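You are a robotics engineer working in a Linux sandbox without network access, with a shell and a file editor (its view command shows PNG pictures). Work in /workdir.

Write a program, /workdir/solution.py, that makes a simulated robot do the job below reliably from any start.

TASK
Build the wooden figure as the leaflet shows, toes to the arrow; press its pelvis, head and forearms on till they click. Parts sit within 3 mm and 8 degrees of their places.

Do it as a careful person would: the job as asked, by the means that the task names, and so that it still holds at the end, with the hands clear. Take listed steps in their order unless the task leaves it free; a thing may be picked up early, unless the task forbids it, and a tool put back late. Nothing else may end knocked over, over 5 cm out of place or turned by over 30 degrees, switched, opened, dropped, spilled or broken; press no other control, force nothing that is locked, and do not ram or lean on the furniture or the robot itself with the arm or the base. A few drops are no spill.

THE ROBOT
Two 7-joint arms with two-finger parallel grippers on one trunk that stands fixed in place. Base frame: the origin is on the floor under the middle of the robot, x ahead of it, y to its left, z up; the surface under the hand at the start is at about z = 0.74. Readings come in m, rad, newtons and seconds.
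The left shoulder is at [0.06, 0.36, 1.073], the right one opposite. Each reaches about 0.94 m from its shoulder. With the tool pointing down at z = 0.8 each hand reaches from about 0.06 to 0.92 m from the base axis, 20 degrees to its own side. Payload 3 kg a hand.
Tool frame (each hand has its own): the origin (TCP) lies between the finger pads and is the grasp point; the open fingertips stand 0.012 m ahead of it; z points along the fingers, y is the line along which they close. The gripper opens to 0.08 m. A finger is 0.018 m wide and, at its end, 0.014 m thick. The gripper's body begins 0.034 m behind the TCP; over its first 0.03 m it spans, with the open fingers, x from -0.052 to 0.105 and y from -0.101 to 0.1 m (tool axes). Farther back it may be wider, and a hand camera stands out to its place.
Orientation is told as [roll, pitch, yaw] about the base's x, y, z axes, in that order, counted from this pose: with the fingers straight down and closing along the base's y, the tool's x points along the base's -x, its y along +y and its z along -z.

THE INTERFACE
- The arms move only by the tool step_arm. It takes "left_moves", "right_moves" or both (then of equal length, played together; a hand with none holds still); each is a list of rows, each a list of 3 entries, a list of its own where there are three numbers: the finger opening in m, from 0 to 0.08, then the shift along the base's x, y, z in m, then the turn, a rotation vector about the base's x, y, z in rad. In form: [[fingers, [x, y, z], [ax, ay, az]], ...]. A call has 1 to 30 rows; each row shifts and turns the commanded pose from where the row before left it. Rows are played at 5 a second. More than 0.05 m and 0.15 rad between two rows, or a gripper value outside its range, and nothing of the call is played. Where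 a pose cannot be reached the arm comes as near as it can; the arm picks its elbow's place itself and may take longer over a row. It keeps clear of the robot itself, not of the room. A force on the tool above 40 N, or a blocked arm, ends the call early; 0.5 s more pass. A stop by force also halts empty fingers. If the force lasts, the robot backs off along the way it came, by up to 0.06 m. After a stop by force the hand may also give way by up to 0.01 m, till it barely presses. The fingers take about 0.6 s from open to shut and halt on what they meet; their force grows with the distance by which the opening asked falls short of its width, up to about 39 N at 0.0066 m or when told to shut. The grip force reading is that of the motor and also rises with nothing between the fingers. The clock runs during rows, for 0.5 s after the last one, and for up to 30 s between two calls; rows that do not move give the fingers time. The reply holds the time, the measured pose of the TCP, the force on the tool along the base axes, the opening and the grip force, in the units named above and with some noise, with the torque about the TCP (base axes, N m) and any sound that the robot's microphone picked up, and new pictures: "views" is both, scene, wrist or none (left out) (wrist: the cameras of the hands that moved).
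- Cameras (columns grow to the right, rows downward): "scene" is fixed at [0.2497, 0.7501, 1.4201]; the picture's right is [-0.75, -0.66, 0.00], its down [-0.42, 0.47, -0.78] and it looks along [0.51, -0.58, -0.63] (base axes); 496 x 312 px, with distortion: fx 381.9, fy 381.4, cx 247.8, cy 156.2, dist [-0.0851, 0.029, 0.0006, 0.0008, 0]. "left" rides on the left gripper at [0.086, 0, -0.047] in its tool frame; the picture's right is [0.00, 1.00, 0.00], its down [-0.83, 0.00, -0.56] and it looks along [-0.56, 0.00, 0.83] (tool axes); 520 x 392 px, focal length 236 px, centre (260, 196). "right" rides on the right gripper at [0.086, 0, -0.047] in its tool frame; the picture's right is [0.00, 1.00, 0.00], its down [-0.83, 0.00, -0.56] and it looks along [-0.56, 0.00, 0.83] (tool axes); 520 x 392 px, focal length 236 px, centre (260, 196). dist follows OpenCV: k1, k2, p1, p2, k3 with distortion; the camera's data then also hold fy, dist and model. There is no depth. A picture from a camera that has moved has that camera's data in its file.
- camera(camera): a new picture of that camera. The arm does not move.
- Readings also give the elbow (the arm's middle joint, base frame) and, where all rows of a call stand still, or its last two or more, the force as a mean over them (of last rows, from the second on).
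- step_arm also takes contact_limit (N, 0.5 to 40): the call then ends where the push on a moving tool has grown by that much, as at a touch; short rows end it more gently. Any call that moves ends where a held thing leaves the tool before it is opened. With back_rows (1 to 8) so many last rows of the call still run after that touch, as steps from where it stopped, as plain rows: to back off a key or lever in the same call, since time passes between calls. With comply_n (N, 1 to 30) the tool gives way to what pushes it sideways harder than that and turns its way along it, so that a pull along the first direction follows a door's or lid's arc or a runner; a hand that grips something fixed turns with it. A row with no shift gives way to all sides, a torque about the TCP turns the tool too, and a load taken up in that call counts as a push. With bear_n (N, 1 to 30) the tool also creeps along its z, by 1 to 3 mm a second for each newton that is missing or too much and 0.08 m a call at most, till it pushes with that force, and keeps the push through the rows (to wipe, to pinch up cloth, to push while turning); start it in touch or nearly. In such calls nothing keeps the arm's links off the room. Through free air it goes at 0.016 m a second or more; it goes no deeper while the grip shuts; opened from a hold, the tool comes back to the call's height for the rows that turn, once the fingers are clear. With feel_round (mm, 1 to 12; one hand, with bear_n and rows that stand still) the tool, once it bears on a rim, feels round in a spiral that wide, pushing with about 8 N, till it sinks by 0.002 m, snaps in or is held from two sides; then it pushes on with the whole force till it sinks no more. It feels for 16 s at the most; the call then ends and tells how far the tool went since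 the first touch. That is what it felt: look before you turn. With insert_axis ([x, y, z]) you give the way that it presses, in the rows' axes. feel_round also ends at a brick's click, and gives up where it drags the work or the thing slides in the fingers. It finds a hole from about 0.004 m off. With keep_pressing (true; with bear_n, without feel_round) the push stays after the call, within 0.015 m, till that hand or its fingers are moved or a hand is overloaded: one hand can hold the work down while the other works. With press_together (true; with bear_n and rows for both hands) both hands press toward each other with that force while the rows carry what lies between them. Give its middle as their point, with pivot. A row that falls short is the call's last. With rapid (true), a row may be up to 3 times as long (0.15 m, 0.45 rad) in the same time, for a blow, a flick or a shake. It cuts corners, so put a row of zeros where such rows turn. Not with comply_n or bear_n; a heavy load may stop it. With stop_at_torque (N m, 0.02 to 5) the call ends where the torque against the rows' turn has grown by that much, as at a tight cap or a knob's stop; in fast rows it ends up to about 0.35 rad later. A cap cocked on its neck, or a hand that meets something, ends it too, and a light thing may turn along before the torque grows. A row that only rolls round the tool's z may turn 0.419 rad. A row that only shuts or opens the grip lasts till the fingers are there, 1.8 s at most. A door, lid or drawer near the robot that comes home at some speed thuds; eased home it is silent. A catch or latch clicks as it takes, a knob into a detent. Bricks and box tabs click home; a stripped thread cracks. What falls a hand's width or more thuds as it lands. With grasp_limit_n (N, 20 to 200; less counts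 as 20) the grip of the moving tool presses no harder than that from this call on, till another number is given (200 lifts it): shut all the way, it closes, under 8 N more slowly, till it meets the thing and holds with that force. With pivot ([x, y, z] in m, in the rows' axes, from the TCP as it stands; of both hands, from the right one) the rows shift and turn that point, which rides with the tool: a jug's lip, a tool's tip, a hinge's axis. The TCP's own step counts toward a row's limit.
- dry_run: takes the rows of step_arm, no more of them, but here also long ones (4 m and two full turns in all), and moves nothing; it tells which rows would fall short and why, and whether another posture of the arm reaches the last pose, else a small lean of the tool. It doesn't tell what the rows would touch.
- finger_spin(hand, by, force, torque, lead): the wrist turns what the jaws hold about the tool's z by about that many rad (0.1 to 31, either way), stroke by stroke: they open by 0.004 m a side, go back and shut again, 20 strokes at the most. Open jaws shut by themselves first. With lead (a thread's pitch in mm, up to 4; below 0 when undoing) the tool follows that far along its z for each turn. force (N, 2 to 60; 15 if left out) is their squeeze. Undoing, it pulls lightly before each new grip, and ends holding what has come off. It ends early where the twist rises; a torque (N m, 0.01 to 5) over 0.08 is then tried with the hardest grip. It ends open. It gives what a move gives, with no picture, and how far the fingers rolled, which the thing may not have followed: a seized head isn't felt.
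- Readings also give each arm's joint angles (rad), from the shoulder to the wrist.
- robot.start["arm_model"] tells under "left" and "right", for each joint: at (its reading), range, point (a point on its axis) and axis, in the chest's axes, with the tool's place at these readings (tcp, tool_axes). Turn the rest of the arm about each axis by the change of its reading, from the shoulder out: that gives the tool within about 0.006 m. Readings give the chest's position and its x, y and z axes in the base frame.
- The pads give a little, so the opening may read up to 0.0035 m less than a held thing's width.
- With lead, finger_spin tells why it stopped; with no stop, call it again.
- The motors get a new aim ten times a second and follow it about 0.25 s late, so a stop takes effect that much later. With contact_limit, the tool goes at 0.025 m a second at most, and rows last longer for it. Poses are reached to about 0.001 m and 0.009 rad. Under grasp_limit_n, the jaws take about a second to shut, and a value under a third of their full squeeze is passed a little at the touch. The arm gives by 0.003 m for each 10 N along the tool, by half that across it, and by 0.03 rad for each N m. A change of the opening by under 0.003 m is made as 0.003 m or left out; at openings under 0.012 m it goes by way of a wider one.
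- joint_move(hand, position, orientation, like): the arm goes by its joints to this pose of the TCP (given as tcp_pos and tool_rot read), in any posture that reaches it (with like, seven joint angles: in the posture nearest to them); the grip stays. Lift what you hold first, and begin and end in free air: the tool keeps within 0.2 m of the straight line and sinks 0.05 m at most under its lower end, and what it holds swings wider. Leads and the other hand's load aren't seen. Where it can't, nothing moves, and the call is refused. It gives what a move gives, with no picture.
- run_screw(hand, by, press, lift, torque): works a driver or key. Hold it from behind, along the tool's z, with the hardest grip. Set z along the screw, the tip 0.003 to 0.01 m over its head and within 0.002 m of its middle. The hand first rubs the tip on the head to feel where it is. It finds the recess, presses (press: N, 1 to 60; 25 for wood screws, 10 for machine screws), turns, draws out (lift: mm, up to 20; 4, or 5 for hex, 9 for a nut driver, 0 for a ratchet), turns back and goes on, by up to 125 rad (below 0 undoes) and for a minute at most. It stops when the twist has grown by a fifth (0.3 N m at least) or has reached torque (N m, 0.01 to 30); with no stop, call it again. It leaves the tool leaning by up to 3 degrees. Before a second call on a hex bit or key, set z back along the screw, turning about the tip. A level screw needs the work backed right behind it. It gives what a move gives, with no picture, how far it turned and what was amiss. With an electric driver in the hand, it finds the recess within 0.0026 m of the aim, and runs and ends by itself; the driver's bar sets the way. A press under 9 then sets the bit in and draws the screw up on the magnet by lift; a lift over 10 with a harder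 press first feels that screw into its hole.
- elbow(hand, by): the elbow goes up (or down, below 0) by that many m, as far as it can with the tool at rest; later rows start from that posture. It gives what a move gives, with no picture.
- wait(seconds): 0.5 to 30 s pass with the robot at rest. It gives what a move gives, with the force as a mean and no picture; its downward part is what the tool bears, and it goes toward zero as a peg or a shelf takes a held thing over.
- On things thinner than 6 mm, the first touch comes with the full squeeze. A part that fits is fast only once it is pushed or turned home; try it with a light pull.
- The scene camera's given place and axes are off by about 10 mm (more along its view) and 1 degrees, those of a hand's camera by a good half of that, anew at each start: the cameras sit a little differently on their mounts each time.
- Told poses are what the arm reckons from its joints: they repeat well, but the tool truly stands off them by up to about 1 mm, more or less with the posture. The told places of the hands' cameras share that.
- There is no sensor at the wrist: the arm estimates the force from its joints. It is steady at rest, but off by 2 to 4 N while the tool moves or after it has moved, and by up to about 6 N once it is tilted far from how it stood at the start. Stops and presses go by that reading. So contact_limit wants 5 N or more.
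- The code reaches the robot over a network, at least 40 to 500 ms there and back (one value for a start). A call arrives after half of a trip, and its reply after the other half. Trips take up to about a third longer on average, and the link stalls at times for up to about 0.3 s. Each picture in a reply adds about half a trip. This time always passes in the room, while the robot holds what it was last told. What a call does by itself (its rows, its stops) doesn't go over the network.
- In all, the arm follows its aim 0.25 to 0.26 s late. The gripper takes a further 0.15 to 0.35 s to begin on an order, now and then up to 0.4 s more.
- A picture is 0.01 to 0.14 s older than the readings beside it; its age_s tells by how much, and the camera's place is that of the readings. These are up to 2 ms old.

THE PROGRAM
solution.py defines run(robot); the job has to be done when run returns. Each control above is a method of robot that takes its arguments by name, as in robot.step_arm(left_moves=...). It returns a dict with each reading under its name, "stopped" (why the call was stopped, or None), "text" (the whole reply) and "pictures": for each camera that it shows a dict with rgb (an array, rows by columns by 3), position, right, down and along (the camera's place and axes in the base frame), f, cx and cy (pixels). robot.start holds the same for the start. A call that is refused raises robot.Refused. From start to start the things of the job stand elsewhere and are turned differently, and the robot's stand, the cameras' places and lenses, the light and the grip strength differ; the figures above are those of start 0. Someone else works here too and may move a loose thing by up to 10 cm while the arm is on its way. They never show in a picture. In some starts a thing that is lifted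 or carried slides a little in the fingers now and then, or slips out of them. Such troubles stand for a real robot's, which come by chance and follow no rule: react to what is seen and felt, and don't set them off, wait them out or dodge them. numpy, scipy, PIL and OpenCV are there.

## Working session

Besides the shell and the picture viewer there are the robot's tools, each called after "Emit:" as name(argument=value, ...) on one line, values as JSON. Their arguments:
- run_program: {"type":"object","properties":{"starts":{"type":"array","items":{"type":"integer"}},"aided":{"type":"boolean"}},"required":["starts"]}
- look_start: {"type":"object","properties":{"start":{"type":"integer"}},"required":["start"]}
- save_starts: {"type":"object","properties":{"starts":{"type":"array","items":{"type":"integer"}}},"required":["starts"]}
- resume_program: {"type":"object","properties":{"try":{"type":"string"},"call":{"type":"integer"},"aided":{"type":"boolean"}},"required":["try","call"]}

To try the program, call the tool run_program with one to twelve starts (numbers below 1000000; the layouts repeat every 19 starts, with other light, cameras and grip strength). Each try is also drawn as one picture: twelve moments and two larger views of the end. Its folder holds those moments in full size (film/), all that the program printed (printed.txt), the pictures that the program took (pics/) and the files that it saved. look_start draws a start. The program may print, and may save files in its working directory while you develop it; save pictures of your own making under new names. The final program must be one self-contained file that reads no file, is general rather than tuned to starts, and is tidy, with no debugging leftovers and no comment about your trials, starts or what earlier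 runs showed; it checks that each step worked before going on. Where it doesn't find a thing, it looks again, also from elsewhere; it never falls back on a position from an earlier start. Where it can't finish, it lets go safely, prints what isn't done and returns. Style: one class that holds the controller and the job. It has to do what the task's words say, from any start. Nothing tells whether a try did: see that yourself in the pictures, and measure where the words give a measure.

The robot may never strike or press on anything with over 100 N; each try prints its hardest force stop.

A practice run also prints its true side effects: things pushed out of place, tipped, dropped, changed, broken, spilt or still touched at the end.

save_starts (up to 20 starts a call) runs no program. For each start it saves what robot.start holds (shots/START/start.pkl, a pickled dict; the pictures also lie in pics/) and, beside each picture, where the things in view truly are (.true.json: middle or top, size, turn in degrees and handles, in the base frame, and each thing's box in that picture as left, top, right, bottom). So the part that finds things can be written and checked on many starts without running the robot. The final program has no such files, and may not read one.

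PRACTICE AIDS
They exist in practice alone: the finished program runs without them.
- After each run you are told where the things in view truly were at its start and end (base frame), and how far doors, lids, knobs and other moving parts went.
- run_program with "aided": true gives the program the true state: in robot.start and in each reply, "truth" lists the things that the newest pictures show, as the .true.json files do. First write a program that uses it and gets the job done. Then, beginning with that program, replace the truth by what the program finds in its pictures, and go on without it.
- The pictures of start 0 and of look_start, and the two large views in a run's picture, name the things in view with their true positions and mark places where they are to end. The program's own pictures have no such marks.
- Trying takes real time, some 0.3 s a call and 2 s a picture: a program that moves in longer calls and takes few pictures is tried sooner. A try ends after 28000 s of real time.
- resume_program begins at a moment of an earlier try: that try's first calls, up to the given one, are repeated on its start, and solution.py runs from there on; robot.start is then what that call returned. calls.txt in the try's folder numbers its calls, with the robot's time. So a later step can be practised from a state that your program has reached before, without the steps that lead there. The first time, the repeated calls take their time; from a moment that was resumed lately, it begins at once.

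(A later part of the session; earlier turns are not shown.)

```bash
cd /workdir/dev; cat job.py
```

```text
from sight import *

HOVER = 0.025
LIFT = 0.045
ROUND = ("shin", "knee", "thigh", "waist", "neck", "head", "upper arm")
CLICKING = ("pelvis", "head", "forearm")
# Where each part is gripped: the point and the width in mm, the line of closing (None: any across the part), a cost.
GRIPS = {
    "base": [((0, 0, 156), 32, X, 0), ((0, 0, 166), 32, X, 1), ((0, 0, 177), 32, X, 4),
             ((14, 0, 166), 4, Y, 3), ((-14, 0, 166), 4, Y, 3)],
    "foot": [((0, 0, 8), 18, X, 0), ((0, -12.5, 5), 45, Y, 2), ((0, 0, 7.5), 15, Z, 2), ((0, -12.4, 7.4), 47, unit(Y + 0.32 * Z), 3)],
    "shin": [((0, 0, 43), 20, None, 0), ((0, 0, 30), 19, None, 1), ((0, 0, 29), 58, Z, 3), ((0, 0, 12), 16.5, None, 4)],
    "knee": [((0, 0, 7), 18, None, 0), ((0, 0, 7), 14, Z, 3)],
    "thigh": [((0, 0, 44), 24, None, 0), ((0, 0, 32), 23, None, 1), ((0, 0, 29), 58, Z, 3), ((0, 0, 12), 20, None, 4)],
    "pelvis": [((0, 0, 15), 52, X, 0), ((0, 0, 15), 29, Y, 1), ((10, 0, 16), 32, Z, 3), ((-10, 0, 16), 32, Z, 3),
               *[((0, 0, z), 6, line, 4) for z in (55, 112) for line in (X, Y)]],
    "waist": [((0, 0, 8.5), 26, None, 0), ((0, 0, 8.5), 17, Z, 3)],
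    "chest": [((0, 0, 41), 32, Y, 0), ((0, 0, 30), 32, Y, 1), ((0, 0, 16), 49, X, 1), ((0, 0, 25), 51, Z, 3),
              *[((side * x, 0, z), width, Y, 3) for side in (1, -1) for x, z, width in ((14, 44, 31), (45, 54, 4.6))]],
    "neck": [((0, 0, 6), 17, None, 0), ((0, 0, 6), 12, Z, 3), ((0, 0, 3), 17, None, 4), ((0, 0, 9), 17, None, 4)],
    "head": [((0, 0, 22), 29, None, 0), ((0, 0, 20.5), 41, Z, 3)],
    "upper arm": [((0, 0, 31), 17, None, 0), ((0, 0, 20), 18, None, 0.2), ((0, 0, 30.5), 61, Z, 3),
                  ((0, 0, 8), 18, None, 4), ((0, 0, 45), 14.5, None, 4)],
    "forearm": [((0, 0, 55), 8.5, Y, 0), ((0, 0, 28), 12.5, None, 1.5), ((0, 0, 10), 15.5, None, 4), ((0, 0, 40), 11, None, 4),
                ((0, 0, 55), 17, X, 4), ((0, 0, 35), 70.5, Z, 6)],
}
# Grasps for want of better ones: by how much the closing fingers turn the part, and how far off its middle they take it.
MAKESHIFTS = [(0, 0.005), (0, -0.005), (0.35, 0), (-0.35, 0), (0.7, 0), (-0.7, 0)]
# The ways of their own that may point up when parts are put down, with costs; the others stand or lie on any side.
# A foot may be let go aslant, so that it tips onto its sole or its side.
RESTS = {"pelvis": [((0, 1, -0.11), 0), ((0, -1, -0.11), 0)],
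         "foot": [(Z, 0), *[((side * x, y, z), cost) for side in (1, -1)
                            for x, y, z, cost in ((0.47, 0, 0.88, 1), (1, 0, 0, 4), (0.92, 0.12, -0.37, 3))]]}


def figure_seats():
    """The parts' places in the leaflet's order: each on a pin of its carrier, with its pose there and the pin's length."""
    seats = {"base": SimpleNamespace(name="base", kind="base", on_base=np.eye(4), part=None)}

    def add(kind, hand, carrier, at, pin):
        name, side = f"{hand} {kind}".strip(), -HANDS.get(hand, 0)
        spins = np.radians(np.arange(0, 360, 30) if kind in ROUND else side * np.array([35, 50, 65]) if kind == "foot" else [0, 180])
        at, carrier = pose(at[:3, 3] / 1000, at[:3, :3]), seats[carrier]
        seats[name] = SimpleNamespace(name=name, kind=kind, side=side, carrier=carrier, at=at, on_base=carrier.on_base @ at,
                                      pin=pin / 1000, spins=spins, spin=0.0, part=None, threaded=False)

    for (kind, z), hand in itertools.product((("foot", 22), ("shin", 37), ("knee", 95), ("thigh", 109)), HANDS):
        add(kind, hand, "base", pose([-14 * HANDS[hand], 0, z]), 184 - z)
    add("pelvis", "", "base", pose([0, 0, 168]), 16)
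    for kind, z in (("waist", 32), ("chest", 48.8), ("neck", 100), ("head", 112.5)):
        add(kind, "", "pelvis", pose([0, 0, z]), 127 - z)
    for hand in HANDS:
        add("upper arm", hand, "chest", shoulder(-HANDS[hand]) @ pose([0, 0, 9]), 18.5)
    for hand in HANDS:
        add("forearm", hand, hand + " upper arm", pose([0, 0, 50.8]), 10.2)
    return seats


def home_of(seat):
    return seat.carrier.part.T @ seat.at


def goals_of(seat):
    """The poses in which a part may end on a seat, each with the heights over it at which it may be let go."""
    depths = [seat.pin] if seat.kind in CLICKING else [seat.pin - 0.001, seat.pin - 0.004, 0.07, 0.055, 0.04, 0.03, 0.02]
    heights = [seat.pin - depth for depth in depths if depth <= min(seat.pin, 0.08)]
    return [SimpleNamespace(T=home_of(seat) @ turn(Z, spin), axis=home_of(seat)[:3, 2], spin=spin, hover=seat.pin + HOVER,
                            heights=heights, cost=0.0, tip=apply(home_of(seat), seat.pin * Z)) for spin in seat.spins]


def facing(place):
    """The base's pose at a place, with its arrow toward the robot."""
    return pose(place) @ turn(Z, -np.pi / 2)


def behind(places, site, spread):
    """Whether places lie behind a site, as the robot sees it, and no farther than spread to its side."""
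    return (places[..., 0] > site[0] - 0.05) & (abs(places[..., 1] - site[1]) < spread)


def table_goal(T, cost, fall=0.0):
    """A pose on the table in which a part may end; it may be let go up to fall above it."""
    return SimpleNamespace(T=T, axis=Z, hover=0.035, heights=list(np.arange(0, fall + 0.001, 0.003)), cost=cost, tip=None)


def stands(hover, tip, kind, grip):
    """Tool poses behind which the camera can watch a pin's tip, with the poses halfway there and their costs.

    Where the fingers or their load would hide the tip, the tool is tipped and drawn back till the camera looks over them.
    """
    def droop(points):
        return np.arctan2(MOUNT[0, 3] - points[..., 0], points[..., 2] - MOUNT[2, 3])

    skyline = min(droop(apply(grip, SHAPES[kind].pieces[0].corners)).min(), droop(np.array([0.01, 0, 0.013])))
    for pitch, back in ((0, 0), (0, 0.03), (0.3, 0.03), (0.6, 0.04), (0.9, 0.05)):
        stand = backed(hover @ turn(Y, -pitch), back)
        if droop(apply(inv(backed(stand, 0.06)), tip)) < skyline - 0.1:
            break
    return [(stand, backed(hover @ turn(Y, -pitch / 2), back / 2), pitch)] + [(hover, hover, 2.5)] * bool(back)


class Job(Sight):
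    def __init__(self, robot):
        super().__init__(robot)
        self.seats = figure_seats()
        self.seats["base"].part = self.base
        self.site = self.base_home = None
        self.in_doubt, self.searches = False, 0

    # ---- planning ----

    def viewpoints(self, hand, T, opening, points, load=None):
        """Two tool poses behind T, some way apart, from which to look at what lies before it; or None."""
        poses = np.array([T @ pose([0, aside, -0.06]) for aside in (0, 0.04, -0.04, 0.06, -0.06)])
        free = self.gripper_room(poses, opening, points) > 0.005
        if load:
            tree, skin = load
            free &= [tree.query(apply(T, skin), distance_upper_bound=0.02)[0].min() > 0.008 for T in poses]
        stretch = np.linalg.norm(poses[:, :3, 3] - 0.21 * T[:3, 2] - self.arms[hand]["points"][1], axis=1)
        pairs = [[a, b] for a, b in ((1, 2), (3, 0), (4, 0)) if free[[0, a, b]].all()]
        return list(poses[min(pairs, key=lambda pair: max(*stretch[pair], 0.73))]) if pairs else None

    def grasps(self, part, points, skew=0.0, aside=0.0):
        """The ways in which the gripper fits round a part where it stands; far ones may be taken with the very fingertips."""
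        skin, grasps = apply(part.T, SHAPES[part.kind].skin), []
        around, beside = np.vstack([points, skin]), points[np.linalg.norm(points - middle_of(part), axis=1) < 0.15]
        outward = min((middle_of(part) - arm["points"][1] for arm in self.arms.values()), key=np.linalg.norm)
        for point, width, line, cost in GRIPS[part.kind]:
            point, width = apply(part.T, np.array(point) / 1000), width / 1000
            gripped = pose(point) @ turn(Z, skew) @ pose(-point) @ part.T
            if line is not None:
                lines = [gripped[:3, :3] @ line * side for side in (1, -1)]
            elif abs(gripped[2, 2]) > 0.95:
                lines = [unit(np.cross(gripped[:3, 2], apply(turn(Z, k * np.pi / 6 + skew), outward * [1, 1, 0]))) for k in range(12)]
            else:
                lines = [unit(np.cross(gripped[:3, 2], Z)) * side for side in (1, -1)]
            lines = [unit(line * [1, 1, 0.3]) if abs(line[2]) < 0.15 and not part.mounted else line for line in lines if abs(line[2]) < 0.45]
            tilts = [15, 27, 38, 49, 62] + [75, 90] * (part.mounted and part is not self.base)
            for line, tilt in itertools.product(lines, np.radians([0] + tilts + [-tilt for tilt in tilts])):
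                T = frame(point, line[2] * line - Z, np.cross(Z, line)) @ turn(Y, tilt)
                for shy in (0, 0.008):
                    grasp = self.fitted(T @ pose([aside, 0, -shy]), point, width, around, beside, 0.035 * abs(skew))
                    if grasp:
                        lean = np.arccos(np.clip(-T[:3, 2] @ part.T[:3, 2], -1, 1)) if part.mounted else abs(tilt)
                        grasp.grip, grasp.cost = inv(grasp.tool) @ gripped, grasp.cost + cost + lean + 50 * shy
                        grasps.append(grasp)
                        if np.linalg.norm(outward) < 0.89 or T[:3, 2] @ unit(outward) < 0.5:
                            break
        return grasps

    def fitted(self, T, point, width, around, beside, wider):
        """A grasp at tool pose T, raised till the fingertips are off the table, if the pads still meet the point.

        The open gripper has to keep clear of the points around it, and the closing fingers of those beside the part.
        """
        for spare in (0.016, 0.008):
            opening = min(width + spare + wider, OPEN)
            tips = apply(T, np.vstack([block(*box.T) for box in gripper_boxes(opening)[:4]]))
            tool = shifted(T, max((self.level(tips) + 0.0012 - tips[:, 2]).max(), 0) * Z)
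            x = apply(inv(tool), point)[0]
            if abs(x) > 0.0065:
                tool = shifted(tool, (x - np.sign(x) * 0.0065) * tool[:3, 0] * [1, 1, 0] / (1.001 - tool[2, 0] ** 2))
            x, _, z = apply(inv(tool), point)
            if z < 0.0102:
                room = self.gripper_room([backed(tool, by) for by in (0, 0.02, 0.045)], opening, around).min()
                if room > 0.002 and self.gripper_room([tool], width, beside)[0] > 0.002:
                    return SimpleNamespace(tool=tool, width=width, opening=opening,
                                           cost=30 * np.hypot(x, z) + 60 * (0.016 - spare) + 100 * max(0.006 - room, 0))
        return None

    def placing(self, hand, kind, grip, width, goals, points, tree):
        """The best way for a hand with this grip on a part to bring it to one of the goals, or None."""
        ways, chains, load = [], [], (tree, apply(grip, SHAPES[kind].skin[::5]))
        if kind == "chest" and width < 0.01:
            # Held by a shoulder pin, it turns in the fingers too easily to be threaded.
            goals = [goal for goal in goals if goal.tip is None]
        for goal in goals:
            final = goal.T @ inv(grip)
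            hover = shifted(final, goal.hover * goal.axis)
            if final[2, 2] > 0.45 or self.gripper_room([hover], width + 0.008, points)[0] < 0.006:
                continue
            for height in goal.heights:
                end = shifted(final, height * goal.axis)
                room = self.gripper_room([end, shifted(end, 0.012 * goal.axis), backed(end, 0.03), backed(end, 0.06)], width + 0.008, points).min()
                if room > 0.002 and self.gripper_room([end], width, points)[0] > 0.001:
                    break
            else:
                continue
            for stand, halfway, cost in [(hover, hover, 0.0)] if goal.tip is None else stands(hover, goal.tip, kind, grip):
                viewpoints = [hover] if goal.tip is None else self.viewpoints(hand, stand, width, points, load)
                if viewpoints:
                    cost += goal.cost + 0.3 * goal.heights.index(height) + 100 * max(0.007 - room, 0)
                    ways.append(SimpleNamespace(goal=goal, height=height, hover=hover, viewpoints=viewpoints, cost=cost))
                    chains.append(viewpoints + [halfway, hover, end, backed(end, 0.06)])
        if ways:
            for way, posture, cost in zip(ways, *self.reach(hand, chains, tree)):
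                way.posture, way.cost = posture, way.cost + cost
        return min((way for way in ways if np.isfinite(way.cost)), key=lambda way: way.cost, default=None)

    def reachable(self, hand, grasps, points, tree):
        """Those grasps that a hand can look at, take and go on with, the best first, with viewpoints and posture."""
        shoulder = self.arms[hand]["points"][1]
        ways = [SimpleNamespace(grasp=grasp, hand=hand, viewpoints=self.viewpoints(hand, grasp.tool, OPEN, points))
                for grasp in grasps if np.linalg.norm(backed(grasp.tool, 0.21)[:3, 3] - shoulder) < 0.81]
        ways = [way for way in ways if way.viewpoints]
        if ways:
            for way, posture, cost in zip(ways, *self.reach(hand, [w.viewpoints + [w.grasp.tool, w.grasp.after] for w in ways], tree)):
                way.posture, way.cost = posture, cost + way.grasp.cost - HANDS[hand] * way.grasp.tool[1, 3]
        return sorted((way for way in ways if np.isfinite(way.cost)), key=lambda way: way.cost)

    def plan(self, part, goals, ignored=(), makeshift=(0, 0)):
        """The best hand and grasp to bring a part to one of the goals (with none: to press it where it is), or None."""
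        points, around = self.obstacles(part, *ignored), self.obstacles(*ignored)
        tree, best, grasps = cKDTree(points), None, self.grasps(part, points, *makeshift)
        for grasp in grasps:
            grasp.after = shifted(grasp.tool, -0.008 * part.T[:3, 2] if goals is None else LIFT * Z)
        grasps = [grasp for grasp in grasps if self.gripper_room([grasp.after], grasp.width, points)[0] > 0.001]
        onward = {}
        for way in sorted((way for hand in HANDS for way in self.reachable(hand, grasps, around, tree)), key=lambda way: way.cost):
            if best and way.cost + 0.2 >= best.cost:
                break
            key = (way.hand, *np.round(way.grasp.grip[:3, 2 * (part.kind in ROUND):] * 300).ravel())
            if key not in onward:
                onward[key] = SimpleNamespace(cost=0.0) if goals is None else self.placing(
                    way.hand, part.kind, way.grasp.grip, way.grasp.width, goals, points, tree)
            if onward[key] and (not best or way.cost + onward[key].cost < best.cost):
                best, way.part, way.makeshift, way.cost = way, part, makeshift, way.cost + onward[key].cost
        return best

    def lies_free(self, kind, T, tree):
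        """Whether a part at this pose would rest on one level, well on the table and clear of everything."""
        skin = apply(T, SHAPES[kind].skin[::3])
        return (tree.query(skin)[0].min() > 0.008 and np.ptp(self.level(skin)) == 0
                and skin[:, 0].min() > self.front + 0.015 and self.wall_distance(skin).min() > 0.04)
< truncated lines 235-489 >
...ose):
            stood = self.base.T
            self.carry(self.base, base_pose)
            plan = self.plan(part, self.free_spots(part))
            self.carry(self.base, stood)
            return plan.grasp.cost if plan else 100

        places, enough = self.base_places(0.5, 0.078), cost(pose(-Z)) + 1.5
        while len(places) and cost(self.base.T) > enough:
            place = places[np.linalg.norm(places - self.site, axis=1).argmin()]
            if cost(facing(place)) < enough:
                self.move_base(place)
            places = places[np.linalg.norm(places - place, axis=1) > 0.035]

    def set_base(self):
        """Clear a site where both hands can work, fetch forward what the figure would shut off, and stand the base there."""
        if self.base.T is None:
            self.lose(self.base, "can't be found")
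        if not upright(self.base.T):
            self.remove(self.base)
            self.lose(self.base, "had fallen over")
        places = self.base_places(0.15)
        cost = 2 * abs(places[:, 0] - 0.6) + 3 * abs(places[:, 1]) + 0.08 * sum(self.crowds(part, places) for part in self.loose())
        while np.isfinite(cost.min(initial=np.inf)):
            self.site = places[cost.argmin()]
            awkward = [part for part in sorted(self.loose(), key=lambda part: part.T[0, 3])
                       if self.crowds(part, self.site) or behind(middle_of(part), self.site, 0.4) and self.shut_off(part)]
            for part in [part for part in awkward if not self.set_aside(part, limit=3.0)]:
                self.make_way(part)
                self.remove(part)
            if not any(self.crowds(part, self.site, 0.008) for part in self.loose()) and self.move_base(self.site):
                break
            cost[np.linalg.norm(places - self.site, axis=1) < 0.025] = np.inf
        self.base_home, self.site = self.base.T, self.base.T[:3, 3]

    def tool_over(self, hand, seat, height, aside=(0, 0, 0)):
        """The tool pose that holds its part so high over the seat, shifted and turned aside if need be."""
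        return home_of(seat) @ pose([*aside[:2], height]) @ turn(Z, seat.spin + aside[2]) @ inv(self.held[hand].grip)

    def over_seat(self, hand, seat):
        """Where the held part's hole is, seen from its seat."""
        return (inv(home_of(seat)) @ self.tool(hand) @ self.held[hand].grip)[:3, 3]

    def sink(self, hand, seat, height, step):
        """Push the held part along its pin down to a height, giving way to the pin; tells whether it got there freely."""
        goal = shifted(self.tool(hand), (height - self.over_seat(hand, seat)[2]) * home_of(seat)[:3, 2])
        return not self.slide(hand, goal, step=step, contact_limit=9, comply_n=2)["stopped"]

    def wriggle(self, hand, seat):
        """Twist the held part to and fro about its seat's axis while bearing down on it."""
        home = home_of(seat)
        goals = [home @ pose(-depth * Z) @ turn(Z, angle) @ inv(home) @ self.tool(hand)
                 for depth, angle in ((0.003, 0.06), (0.007, -0.06), (0.01, 0))]
        self.slide(hand, *goals, step=0.0005, contact_limit=15, comply_n=2)

    def thread(self, hand, seat):
        """Slip the held part over the tip of its pin and on as far as the hand may go, feeling for the hole if need be."""
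        way, carrier, tip = self.way_to(hand, goals_of(seat)), seat.carrier.part, apply(seat.at, seat.pin * Z)
        part, seat.spin, views = self.held[hand], way.goal.spin, self.views_from(hand, way)
        deepest = max(way.height, 0.003) if seat.kind in CLICKING else way.height
        self.measure_mounted(carrier, views)
        turns = [(0, 0, 0.07), (0, 0, -0.07)] * (seat.kind in ("pelvis", "chest"))
        for aside in [(0, 0, 0), (0, 0, 0), *turns, *[apply(turn(Z, k * np.pi / 3), 0.002 * X) for k in (0, 3, 1, 4, 2, 5)]]:
            self.check_grip(hand)
            self.way_out[hand] = self.tool_over(hand, seat, way.goal.hover)
            self.measure_mounted(carrier, views + [self.look(hand, self.tool_over(hand, seat, seat.pin + 0.014))], tip)
            self.check_grip(hand)
            self.slide(hand, self.tool_over(hand, seat, seat.pin + 0.003, aside), step=0.005, contact_limit=9)
            free = self.sink(hand, seat, seat.pin - 0.007, 0.0008)
            if not free and seat.kind == "pelvis" and self.over_seat(hand, seat)[2] < seat.pin:
                self.wriggle(hand, seat)
            self.look(hand)
            *off, height = self.over_seat(hand, seat)
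            if np.linalg.norm(np.subtract(off, aside[:2])) < 0.0035 and height < seat.pin - 0.005:
                if free and deepest < seat.pin - 0.008:
                    self.sink(hand, seat, deepest, 0.003)
                return
            self.slide(hand, shifted(self.tool(hand), (seat.pin + 0.014 - height) * home_of(seat)[:3, 2]), step=0.005)
            views = [self.look(hand, T) for T in way.viewpoints]
        raise Stuck(f"the {seat.kind} doesn't go on its pin")

    def press(self, hand, seat, clicks):
        """Press the held part home, harder each time, till so many clicks have been heard in all."""
        axis = home_of(seat)[:3, 2]
        rows = {hand + "_moves": [[0.0, list(-0.0006 * axis), [0, 0, 0]]] * 14}
        if seat.kind != "forearm":
            self.call("step_arm", **rows, contact_limit=12, comply_n=2)
        for force in (21, 28, 34):
            self.call("step_arm", **rows, contact_limit=max(force - axis @ self.state[hand + "_contact_force"], 5))
            if self.clicks >= clicks:
                return

    def assume(self, seat, part):
        """Take it that a part sits on a seat; a round one counts as not turned."""
        seat.part, part.T = part, home_of(seat) @ turn(Z, 0.0 if seat.kind in ROUND else seat.spin)
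        part.mounted, part.carrier, part.height, part.sure = True, seat.carrier.part, TABLE + seat.on_base[2, 3], False

    def confirm(self, seat, *views, least=0.55):
        """Whether a seat's part is seen on it, in these views or in new ones; if not, it counts as gone astray."""
        part = seat.part
        part.sure = bool(views) and self.sits(part, views, least)
        if not part.sure:
            views = self.views_of(middle_of(part), 2, 0.5)
            self.measure_mounted(part.carrier, views)
            part.sure = self.sits(part, views, least)
        if not part.sure:
            seat.part, part.mounted, part.T = None, False, None
        return part.sure

    def mount(self, seat, *views):
        """Put a part on its seat and see that it sits there; one that is found nowhere else may be on it already."""
        if seat.kind == "forearm" and not (seat.carrier.part and seat.carrier.part.sure):
            self.mount(seat.carrier)
        astray = [part for part in self.parts if part.kind == seat.kind and part.T is None]
        if astray and not seat.part:
            self.assume(seat, astray[0])
            if self.confirm(seat, least=0.35 if seat.threaded else 0.55):
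                return
        if not seat.part:
            hand = self.fetch(seat)
            part, clicks, seat.threaded = self.held[hand], self.clicks, False
            self.thread(hand, seat)
            self.assume(seat, part)
            seat.threaded = True
            if seat.kind in CLICKING:
                self.press(hand, seat, clicks + 1)
            views = [self.let_go(hand)]
        if not self.confirm(seat, *views):
            self.suspect(seat.kind, home_of(seat))
            raise Stuck(f"the {seat.kind} doesn't sit on its pin")

    def fasten(self):
        """Press the clicking parts again, the last one first, till each of them has been heard to take."""
        seats = [seat for seat in self.seats.values() if seat.kind in CLICKING and seat.part]
        for seat in seats[::-1]:
            plan = self.clicks < len(seats) and self.plan(seat.part, None)
            if plan:
                self.grip(plan)
                self.press(plan.hand, seat, len(seats))
                self.let_go(plan.hand)
        if self.clicks < len(seats):
            raise Stuck("no click was heard")

    def swing_chest(self, angle):
        """Turn the chest on the spine by one of the forearms, and a little more for the play in the shoulder."""
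        plans = [plan for plan in (self.plan(self.seats[hand + " forearm"].part, None) for hand in HANDS) if plan]
        if not plans:
            raise Stuck("no forearm can be gripped")
        plan, chest = min(plans, key=lambda plan: plan.cost), self.seats["chest"].part
        self.grip(plan)
        swing = chest.T @ turn(Z, angle + 0.015 * np.sign(angle)) @ inv(chest.T)
        self.slide(plan.hand, swing @ self.tool(plan.hand), step=0.0015, contact_limit=7)
        self.carry(chest, swing @ chest.T)
        self.let_go(plan.hand)

    def inspect(self):
        """See that the head and the arms are still on; put back what is not."""
        views = self.views_of(middle_of(self.seats["neck"].part), 2, 0.5)
        self.measure_mounted(self.seats["chest"].part, views)
        for seat in self.seats.values():
            if seat.kind in ("head", "upper arm", "forearm"):
                if seat.part:
                    self.assume(seat, seat.part)
                self.mount(seat, *views)
        self.fasten()

    def straighten(self):
        """Bring the whole figure's shoulders in line with its legs."""
        chest = self.seats["chest"].part
        for _ in range(4):
            self.inspect()
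            along, across, _ = chest.T[:3, 0] @ self.base.T[:3, :3]
            angle = np.arctan(across / along)
            if abs(angle) < 0.03:
                return
            self.swing_chest(-angle)
        raise Stuck("the chest doesn't turn straight")

    def foot_angle(self, seat):
        """Look at a foot on its rod and tell by how much its toes are turned outward."""
        views = self.views_of(apply(home_of(seat), [0, -0.01, 0.008]), 2, 0.9)
        self.measure_mounted(self.base, views)
        self.find_spin(seat.part, views)
        return (seat.side * gap(home_of(seat), seat.part.T)[1][2] + 1.2) % (2 * np.pi) - 1.2

    def stroke(self, seat, start, end, ignored=()):
        """The best way to turn a foot with a fingertip against its side or, where there is no room, on its instep; or None."""
        points, side, way = self.obstacles(seat.part, *ignored), seat.side, np.sign(start - end)
        tree, choices, home = cKDTree(points), [], shifted(home_of(seat), max(seat.part.height - 0.001 - home_of(seat)[2, 3], 0) * Z)
        for on_top, opening, tilt, flip in itertools.product((False, True), (0.03, 0.06), (0.3, 0.5), (1, -1)):
            reach = opening / 2 + 0.007
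            place = [side * reach, -0.022, 0.0101] if on_top else [side * way * (reach + 0.017), -0.028, 0.0025 + 0.009 * np.sin(tilt)]
            touch = backed(frame(place, [0, np.sin(tilt), -np.cos(tilt)], flip * Y), 0.012)
            angles = np.linspace(start, end - 0.35 * way, 4) if on_top else np.linspace(start + 0.2 * way, end, 4)
            arc = [home @ turn(Z, side * angle) @ touch for angle in angles]
            chain = [backed(arc[0], 0.05), *arc, backed(arc[-1], 0.05)]
            room = self.gripper_room(chain, opening, points).min()
            for hand in HANDS if room > 0.002 else ():
                (posture,), (cost,) = self.reach(hand, [chain], tree)
                choices.append((cost + 9 * on_top + 0.5 * self.parked(hand) - 50 * room, hand, posture, chain, opening, on_top))
        return min((choice for choice in choices if np.isfinite(choice[0])), key=lambda choice: choice[0], default=None)

    def nudge(self, seat, start, end):
        """Turn a foot on its rod from one angle to another."""
        while not (stroke := self.stroke(seat, start, end)):
            if not self.clear_round(self.base, lambda blockers: self.stroke(seat, start, end, blockers)):
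                raise Stuck(f"the {seat.name} can't be reached")
        (_, hand, posture, chain, opening, on_top), side, way = stroke, seat.side, np.sign(start - end)
        self.travel(hand, chain[0], posture)
        self.fingers(hand, opening, 1)
        self.way_out[hand] = chain[0]
        if self.slide(hand, backed(chain[1], 0.004 * on_top), step=0.005, contact_limit=9)["stopped"]:
            raise Stuck(f"a finger met something on its way to the {seat.name}")
        self.way_out[hand] = chain[-1]
        self.slide(hand, *[backed(T, -0.0012 * on_top) for T in chain[1:-1]], step=0.004)
        self.slide(hand, shifted(chain[-2], 0.002 * side * way * home_of(seat)[:3, 0] * (not on_top)), chain[-1], step=0.008)
        self.way_out[hand], seat.part.T = None, home_of(seat) @ turn(Z, side * end)

    def square(self, seat):
        """Turn a foot till its toes point the arrow's way."""
        aim, angle = 0.02, self.foot_angle(seat)
        for _ in range(6):
            if abs(angle) < 0.06:
                return
            end = max(aim, angle - 1.2) if angle > 0 else 0.0
            self.nudge(seat, angle, end)
            before, angle = angle, self.foot_angle(seat)
            if end == aim and before > 0 and abs(angle) < 0.2:
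                aim += 0.01 - angle
        raise Stuck(f"the {seat.name} doesn't turn to the arrow")

    def steps(self):
        """What is to be done, in order: the words for it, the method and its seats, and whether all later steps need it."""
        squaring = [(f"turn the {hand} foot to the arrow", self.square, [self.seats[hand + " foot"]], False) for hand in HANDS]
        steps = [("find the parts", self.explore, [], True), ("stand the base in reach", self.set_base, [], True)]
        for seat in list(self.seats.values())[1:]:
            steps += squaring * (seat.kind == "pelvis") + [(f"put the {seat.name} on", self.mount, [seat], True)]
            steps += [step for step in squaring if step[2][0] is seat]
            steps += [("press the clicking parts home", self.fasten, [], False)] * (seat.kind in CLICKING)
        steps += [("see that the figure stands whole", self.inspect, [], False), *squaring]
        return steps + [("set the shoulders straight", self.straighten, [], False)]

    def build(self):
        steps, undone = self.steps(), {}
        for k, (words, method, seats, needed) in enumerate(steps):
            undone[words] = self.persist(method, *seats, tries=8 if needed else 3)
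            if undone[words] and needed:
                undone.update({later[0]: "not begun" for later in steps[k + 1:]})
                break
        for hand in HANDS:
            self.in_doubt = False
            undone[f"take the {hand} hand away"] = self.persist(self.park, hand, tries=3)
        for hand in HANDS:
            if self.held[hand]:
                self.lower(hand)
        print("\n".join(f"Not done: {words} ({amiss})." for words, amiss in undone.items() if amiss) or "The figure is built.")
```

```bash
cd /workdir/dev; sed -n 233,492p job.py
```

```text
        return (tree.query(skin)[0].min() > 0.008 and np.ptp(self.level(skin)) == 0
                and skin[:, 0].min() > self.front + 0.015 and self.wall_distance(skin).min() > 0.04)

    def base_places(self, width, room=0.0):
        """Places for the base beside the boards, up to width from the middle line, with so much room round their middle."""
        places = block(np.arange(self.front + 0.08, 0.76, 0.01), np.arange(-width, width, 0.01), [TABLE])
        free = cKDTree(self.obstacles(*self.figure())[:, :2]).query(places[:, :2])[0] >= room
        return places[free & (board_distance(self.boards, places) > 0.073)]

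    def base_spots(self):
        """Goals for standing the base where nothing lies: where it stood, or as near to that as may be."""
        T, places = self.base.T, self.base_places(0.5, 0.078)
        distance = np.linalg.norm(places - T[:3, 3], axis=1) + (0 if upright(T) else 9 * (np.linalg.norm(places - T[:3, 3], axis=1) < 0.14))
        goals = [table_goal(frame(places[k], Z, T[:3, 0]) @ turn(Z, yaw), 1 + 10 * distance[k] + abs(yaw))
                 for k in distance.argsort()[:150:10] for yaw in (0, 0.8, -0.8)]
        return goals + [table_goal(T, 0.0)] * int(upright(T) and not len(self.unseen))

    def free_spots(self, part, *shunned):
        """Goals for putting a part down, as it is held if need be, where there is room and away from the shunned places."""
        if part is self.base:
            return self.base_spots()
        places = block(np.arange(max(self.front + 0.04, 0.4), 0.8, 0.015), np.arange(-0.48, 0.48, 0.015), [TABLE])
        places[:, 2], points = self.level(places), self.obstacles(part)
        size = np.linalg.norm(SHAPES[part.kind].skin - SHAPES[part.kind].middle, axis=1).max() if part.kind in ("pelvis", "chest") else 0.02
        low = np.minimum(cKDTree(points[:, :2]).query(places[:, :2])[0], abs(board_distance(self.boards, places)))
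        room = cKDTree(points[points[:, 2] > BOARD + 0.01][:, :2]).query(places[:, :2])[0]
        cost = abs(places[:, 1]) + 0.7 * abs(places[:, 0] - 0.55) + 4 * np.maximum(0.115 - room, 0) + 5 * np.maximum(size + 0.01 - low, 0)
        cost += 1.5 * np.maximum(self.front + 0.09 - places[:, 0], 0)
        taken = cKDTree([self.site, *shunned]).query(places)[0] < 0.16
        cost[(low < 0.02) | (room < 0.04) | taken | behind(places, self.site, 0.17)] = np.inf
        rests = [(np.array(upward, float), extra) for upward, extra in RESTS.get(part.kind, [(Z, 0), (Y, 2), (-Y, 2)])]
        if all(upward @ part.T[2, :3] < 0.99 for upward, _ in rests):
            rests.append((part.T[2, :3], 9))
        rests = [(upward, extra and extra + 3 * (upward @ part.T[2, :3] > 0.99)) for upward, extra in rests]
        goals, tree = [], cKDTree(points)
        for hand in [hand for hand in HANDS if self.held[hand] is part] or HANDS:
            prices, enough = np.where(HANDS[hand] * places[:, 1] > -0.1, 5 * cost, np.inf), len(goals) + 48
            while np.isfinite(prices.min()) and len(goals) < enough:
                place = places[prices.argmin()]
                poses = [(resting(part.kind, upward, k * np.pi / 4, place), extra) for upward, extra in rests for k in range(8)]
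                if self.held[hand] is part:
                    depth = max(apply(part.grip, SHAPES[part.kind].skin)[:, 2].max(), 0.014)
                    poses += [(frame(place + depth * Z, -Z, turn(Z, k * np.pi / 2)[:3, 0]) @ part.grip, 14) for k in range(4)]
                goals += [table_goal(T, prices.min() + extra, 0.012 if part.kind == "foot" else 0.006 * (abs(T[2, 2]) < 0.9))
                          for T, extra in poses if self.lies_free(part.kind, T, tree)]
                prices[np.linalg.norm(places - place, axis=1) < 0.07] = np.inf
        return goals + [table_goal(part.T, 20, 0.006)] * (part in self.held.values())

    # ---- handling ----

    def views_from(self, hand, way):
        """Two pictures, from the viewpoints of a grasp or a placing."""
        self.travel(hand, way.viewpoints[0], way.posture)
        return [self.look(hand), self.look(hand, way.viewpoints[1])]

    def grip(self, plan):
        """Look at the part closely and grip it as planned."""
        hand, part, grasp = plan.hand, plan.part, plan.grasp
        self.opening[hand] = OPEN
        views = self.views_from(hand, plan)
        if part.mounted:
            self.measure_mounted(part, views)
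        else:
            self.recognise(part, views)
        near = [g for g in self.grasps(part, self.obstacles(part), *plan.makeshift)
                if g.width == grasp.width and close(g.tool, grasp.tool, 0.025, 0.25)]
        near = [g for g in near if settle(self.arms[hand], g.tool[None], self.joints(hand)[None], 12, margin=0.08, pull=0.0)[1][0]]
        if not near:
            raise Stuck(f"the {part.kind} lies otherwise than it seemed")
        grasp = min(near, key=lambda g: np.linalg.norm(g.grip[:3, 3] - grasp.grip[:3, 3]))
        self.opening[hand], self.way_out[hand] = grasp.opening, backed(grasp.tool, 0.06)
        self.slide(hand, backed(grasp.tool, 0.06), backed(grasp.tool, 0.04))
        if self.slide(hand, grasp.tool, step=0.005, contact_limit=10)["stopped"]:
            raise Stuck(f"the fingers met something on their way to the {part.kind}")
        self.fingers(hand, 0.0, 1)
        if not -0.005 < self.width(hand) - grasp.width < 0.003 + 0.03 * abs(plan.makeshift[0]):
            self.fingers(hand, grasp.opening)
            raise Stuck(f"the fingers didn't close on the {part.kind}")
        part.grip = shifted(grasp.grip, (inv(self.tool(hand)) @ grasp.tool)[:3, 3] * [1, 0, 1])
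        part.width, part.taken, part.doubts, self.held[hand] = grasp.width, part.grip, 0, part

    def pick(self, plan):
        """Grip a part, lift it off and see how it sits in the fingers."""
        hand = plan.hand
        self.grip(plan)
        self.way_out[hand] = shifted(self.tool(hand), LIFT * Z)
        self.look(hand, self.way_out[hand], step=0.008, settling=True)
        if plan.part.doubts:
            self.look(hand, shifted(self.tool(hand), 0.02 * Z), settling=True)
        self.way_out[hand] = None
        self.check_grip(hand)

    def way_to(self, hand, goals):
        part, points = self.held[hand], self.obstacles()
        way = self.placing(hand, part.kind, part.grip, part.width, goals, points, cKDTree(points))
        if way is None:
            raise Stuck(f"the {part.kind} can't be brought to its place in this grip")
        return way

    def let_go(self, hand):
        """Open the fingers and draw back; gives a picture from there."""
        part, self.held[hand] = self.held[hand], None
        self.way_out[hand] = backed(self.tool(hand), 0.06)
        self.fingers(hand, part.width + 0.008, 4)
        view = self.look(hand, self.way_out[hand], step=0.01)
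        self.way_out[hand] = None
        return view

    def put_down(self, hand, goals):
        """Lower the held part on one of the goals; one whose hold is unclear is left where it first touches."""
        part, way = self.held[hand], self.way_to(hand, goals)
        self.travel(hand, way.hover, way.posture)
        self.look(hand)
        rest = shifted(way.goal.T @ inv(part.grip), way.height * Z)
        self.way_out[hand] = shifted(rest, way.goal.hover * Z)
        if not self.slide(hand, self.way_out[hand], shifted(rest, 0.005 * Z), step=0.005, contact_limit=8)["stopped"]:
            self.slide(hand, shifted(rest, -0.0005 * Z), step=0.0012, contact_limit=6)
        elif not part.doubts:
            self.suspect(part.kind, way.goal.T)
            raise Stuck(f"something is in the way under the {part.kind}")
        self.look(hand)
        self.carry(part, way.goal.T)
        view = self.let_go(hand)
        T, share, _ = fit(part.kind, part.T, [view], self.bodies(part), *leeway(part.T))
        self.carry(part, T)
        if share < 0.5:
            self.lose(part, "didn't stay where it was put")

    def set_aside(self, part, *shunned, limit=np.inf, makeshift=(0, 0)):
        """Move a part to a free spot, if a hand can do so with a grasp that costs less than the limit."""
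        plan = self.plan(part, self.free_spots(part, *shunned), makeshift=makeshift)
        if not plan or plan.grasp.cost > limit:
            return False
        self.pick(plan)
        self.put_down(plan.hand, self.free_spots(part, *shunned))
        return True

    def clear_round(self, part, works):
        """Move away those loose parts near this one without which something works; tells whether any was moved."""
        place = middle_of(part)
        blockers = sorted(self.loose(part), key=lambda p: np.linalg.norm(middle_of(p) - place))[:6]
        if not works(blockers):
            return False
        if any(works([blocker]) and self.set_aside(blocker, place) for blocker in blockers):
            return True
        for spared in blockers[::-1]:
            fewer = [blocker for blocker in blockers if blocker is not spared]
            blockers = fewer if works(fewer) else blockers
        return any([self.set_aside(blocker, place) for blocker in blockers])

    def uncover(self, part, goals):
        return self.clear_round(part, lambda blockers: self.plan(part, goals, blockers))

    def remove(self, part):
        """Set a part aside, if need be after what keeps the gripper from it, or with a makeshift; tells whether that was possible."""
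        return (self.set_aside(part) or self.uncover(part, self.free_spots(part)) and self.set_aside(part)
                or any(self.set_aside(part, makeshift=makeshift) for makeshift in MAKESHIFTS))

    def ease(self, part):
        """Make a part easier to take: move it, its neighbours or, as long as that can be lifted, the base."""
        if self.set_aside(part) or self.uncover(part, self.free_spots(part)):
            return True
        if not self.seats["pelvis"].part:
            self.make_way(part)
        return self.remove(part)

    def fetch(self, seat):
        """Take a part into a hand in such a way that it can go on the seat; gives the hand."""
        for _ in range(6):
            if not self.seats["pelvis"].part and not close(self.base.T, self.base_home, 0.02, 0.3):
                self.set_base()
            parts = [part for part in self.loose() if part.kind == seat.kind]
            plans = [plan for plan in (self.plan(part, goals_of(seat)) for part in parts) if plan]
            if plans:
                plan = min(plans, key=lambda plan: plan.cost)
                self.pick(plan)
                return plan.hand
            if not any(self.ease(part) for part in parts):
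                break
        self.suspect(seat.kind, home_of(seat))
        raise Stuck(f"no {seat.kind} can be taken")

    def empty_hands(self):
        """Draw the hands out of tight places and put down what they hold."""
        for hand, part in self.held.items():
            if part:
                self.fingers(hand, 0.0, 1)
                gone = not self.holds(hand)
                if gone or part.mounted and part is not self.base:
                    self.held[hand] = None
                    self.fingers(hand, part.width + 0.008, 4)
                if gone:
                    part.T, self.in_doubt = part.T if part.mounted else None, True
            if self.way_out[hand] is not None:
                self.slide(hand, self.way_out[hand], step=0.005, contact_limit=20)
                self.way_out[hand] = None
        for hand, part in self.held.items():
            if part:
                self.put_down(hand, self.free_spots(part))

    def lower(self, hand):
        """Get rid of a part that can't be brought anywhere: straight down till it touches, open, and up again."""
        high = self.tool(hand)
        self.slide(hand, shifted(high, (TABLE + 0.012 - high[2, 3]) * Z), contact_limit=8)
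        self.fingers(hand, self.held[hand].width + 0.012, 4)
        self.held[hand] = None
        self.slide(hand, high, contact_limit=15)

    def persist(self, step, *arguments, tries=8):
        """Do a step; after a mishap empty the hands, find what is astray and try another way. Gives what is amiss, if anything."""
        self.shunned = []
        for _ in range(tries):
            try:
                self.empty_hands()
                if self.in_doubt:
                    self.search()
                return step(*arguments)
            except (Stuck, self.robot.Refused, ValueError, cv2.error) as mishap:
                amiss = str(mishap)
                print(f"Mishap: {amiss}.")
                self.shunned += [self.last_goal] if self.last_goal else []
        return amiss

    # ---- the figure ----

    def crowds(self, part, sites, room=None):
        """Whether a loose part would be under the base at each site, or too near the figure to be gripped."""
        if room is None:
            room = 0.018 if part.kind in ROUND and abs(part.T[2, 2]) > 0.95 else 0.03
        return cKDTree(apply(part.T, SHAPES[part.kind].skin)[:, :2]).query(sites[..., :2])[0] < 0.068 + room

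    def shut_off(self, part):
        """Whether the figure, once it has grown as far as this part, would keep both arms from it."""
        seats = list(self.seats.values())
        seats = [seat for seat in seats[:max(k for k, seat in enumerate(seats) if seat.kind == part.kind)] if seat.kind != part.kind]
        points = np.vstack([self.fixtures] + [apply(facing(self.site) @ seat.on_base, SHAPES[seat.kind].skin) for seat in seats])
        grasps = self.grasps(part, points)
        for grasp in grasps:
            grasp.after = shifted(grasp.tool, LIFT * Z)
        return not any(len(self.reachable(hand, grasps, points, cKDTree(points))) > 1 for hand in HANDS)

    def move_base(self, place):
        """Stand the base at a place with its arrow toward the robot, in two goes if need be; tells whether it stands so."""
        goals = [table_goal(facing(place) @ turn(Z, yaw), 4 * abs(yaw) + 2 * bool(yaw)) for yaw in np.radians(np.arange(-180, 180, 30))]
        for _ in range(4):
            if close(self.base.T, facing(place), 0.012, 0.12):
                return True
            plan = self.plan(self.base, goals) or self.uncover(self.base, goals) and self.plan(self.base, goals)
            if not plan:
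                break
            self.pick(plan)
            self.put_down(plan.hand, goals)
        return False

    def make_way(self, part):
        """Move the base aside if it keeps the arms from a good grip on a part."""
        def cost(base_pose):
            stood = self.base.T
            self.carry(self.base, base_pose)
            plan = self.plan(part, self.free_spots(part))
```

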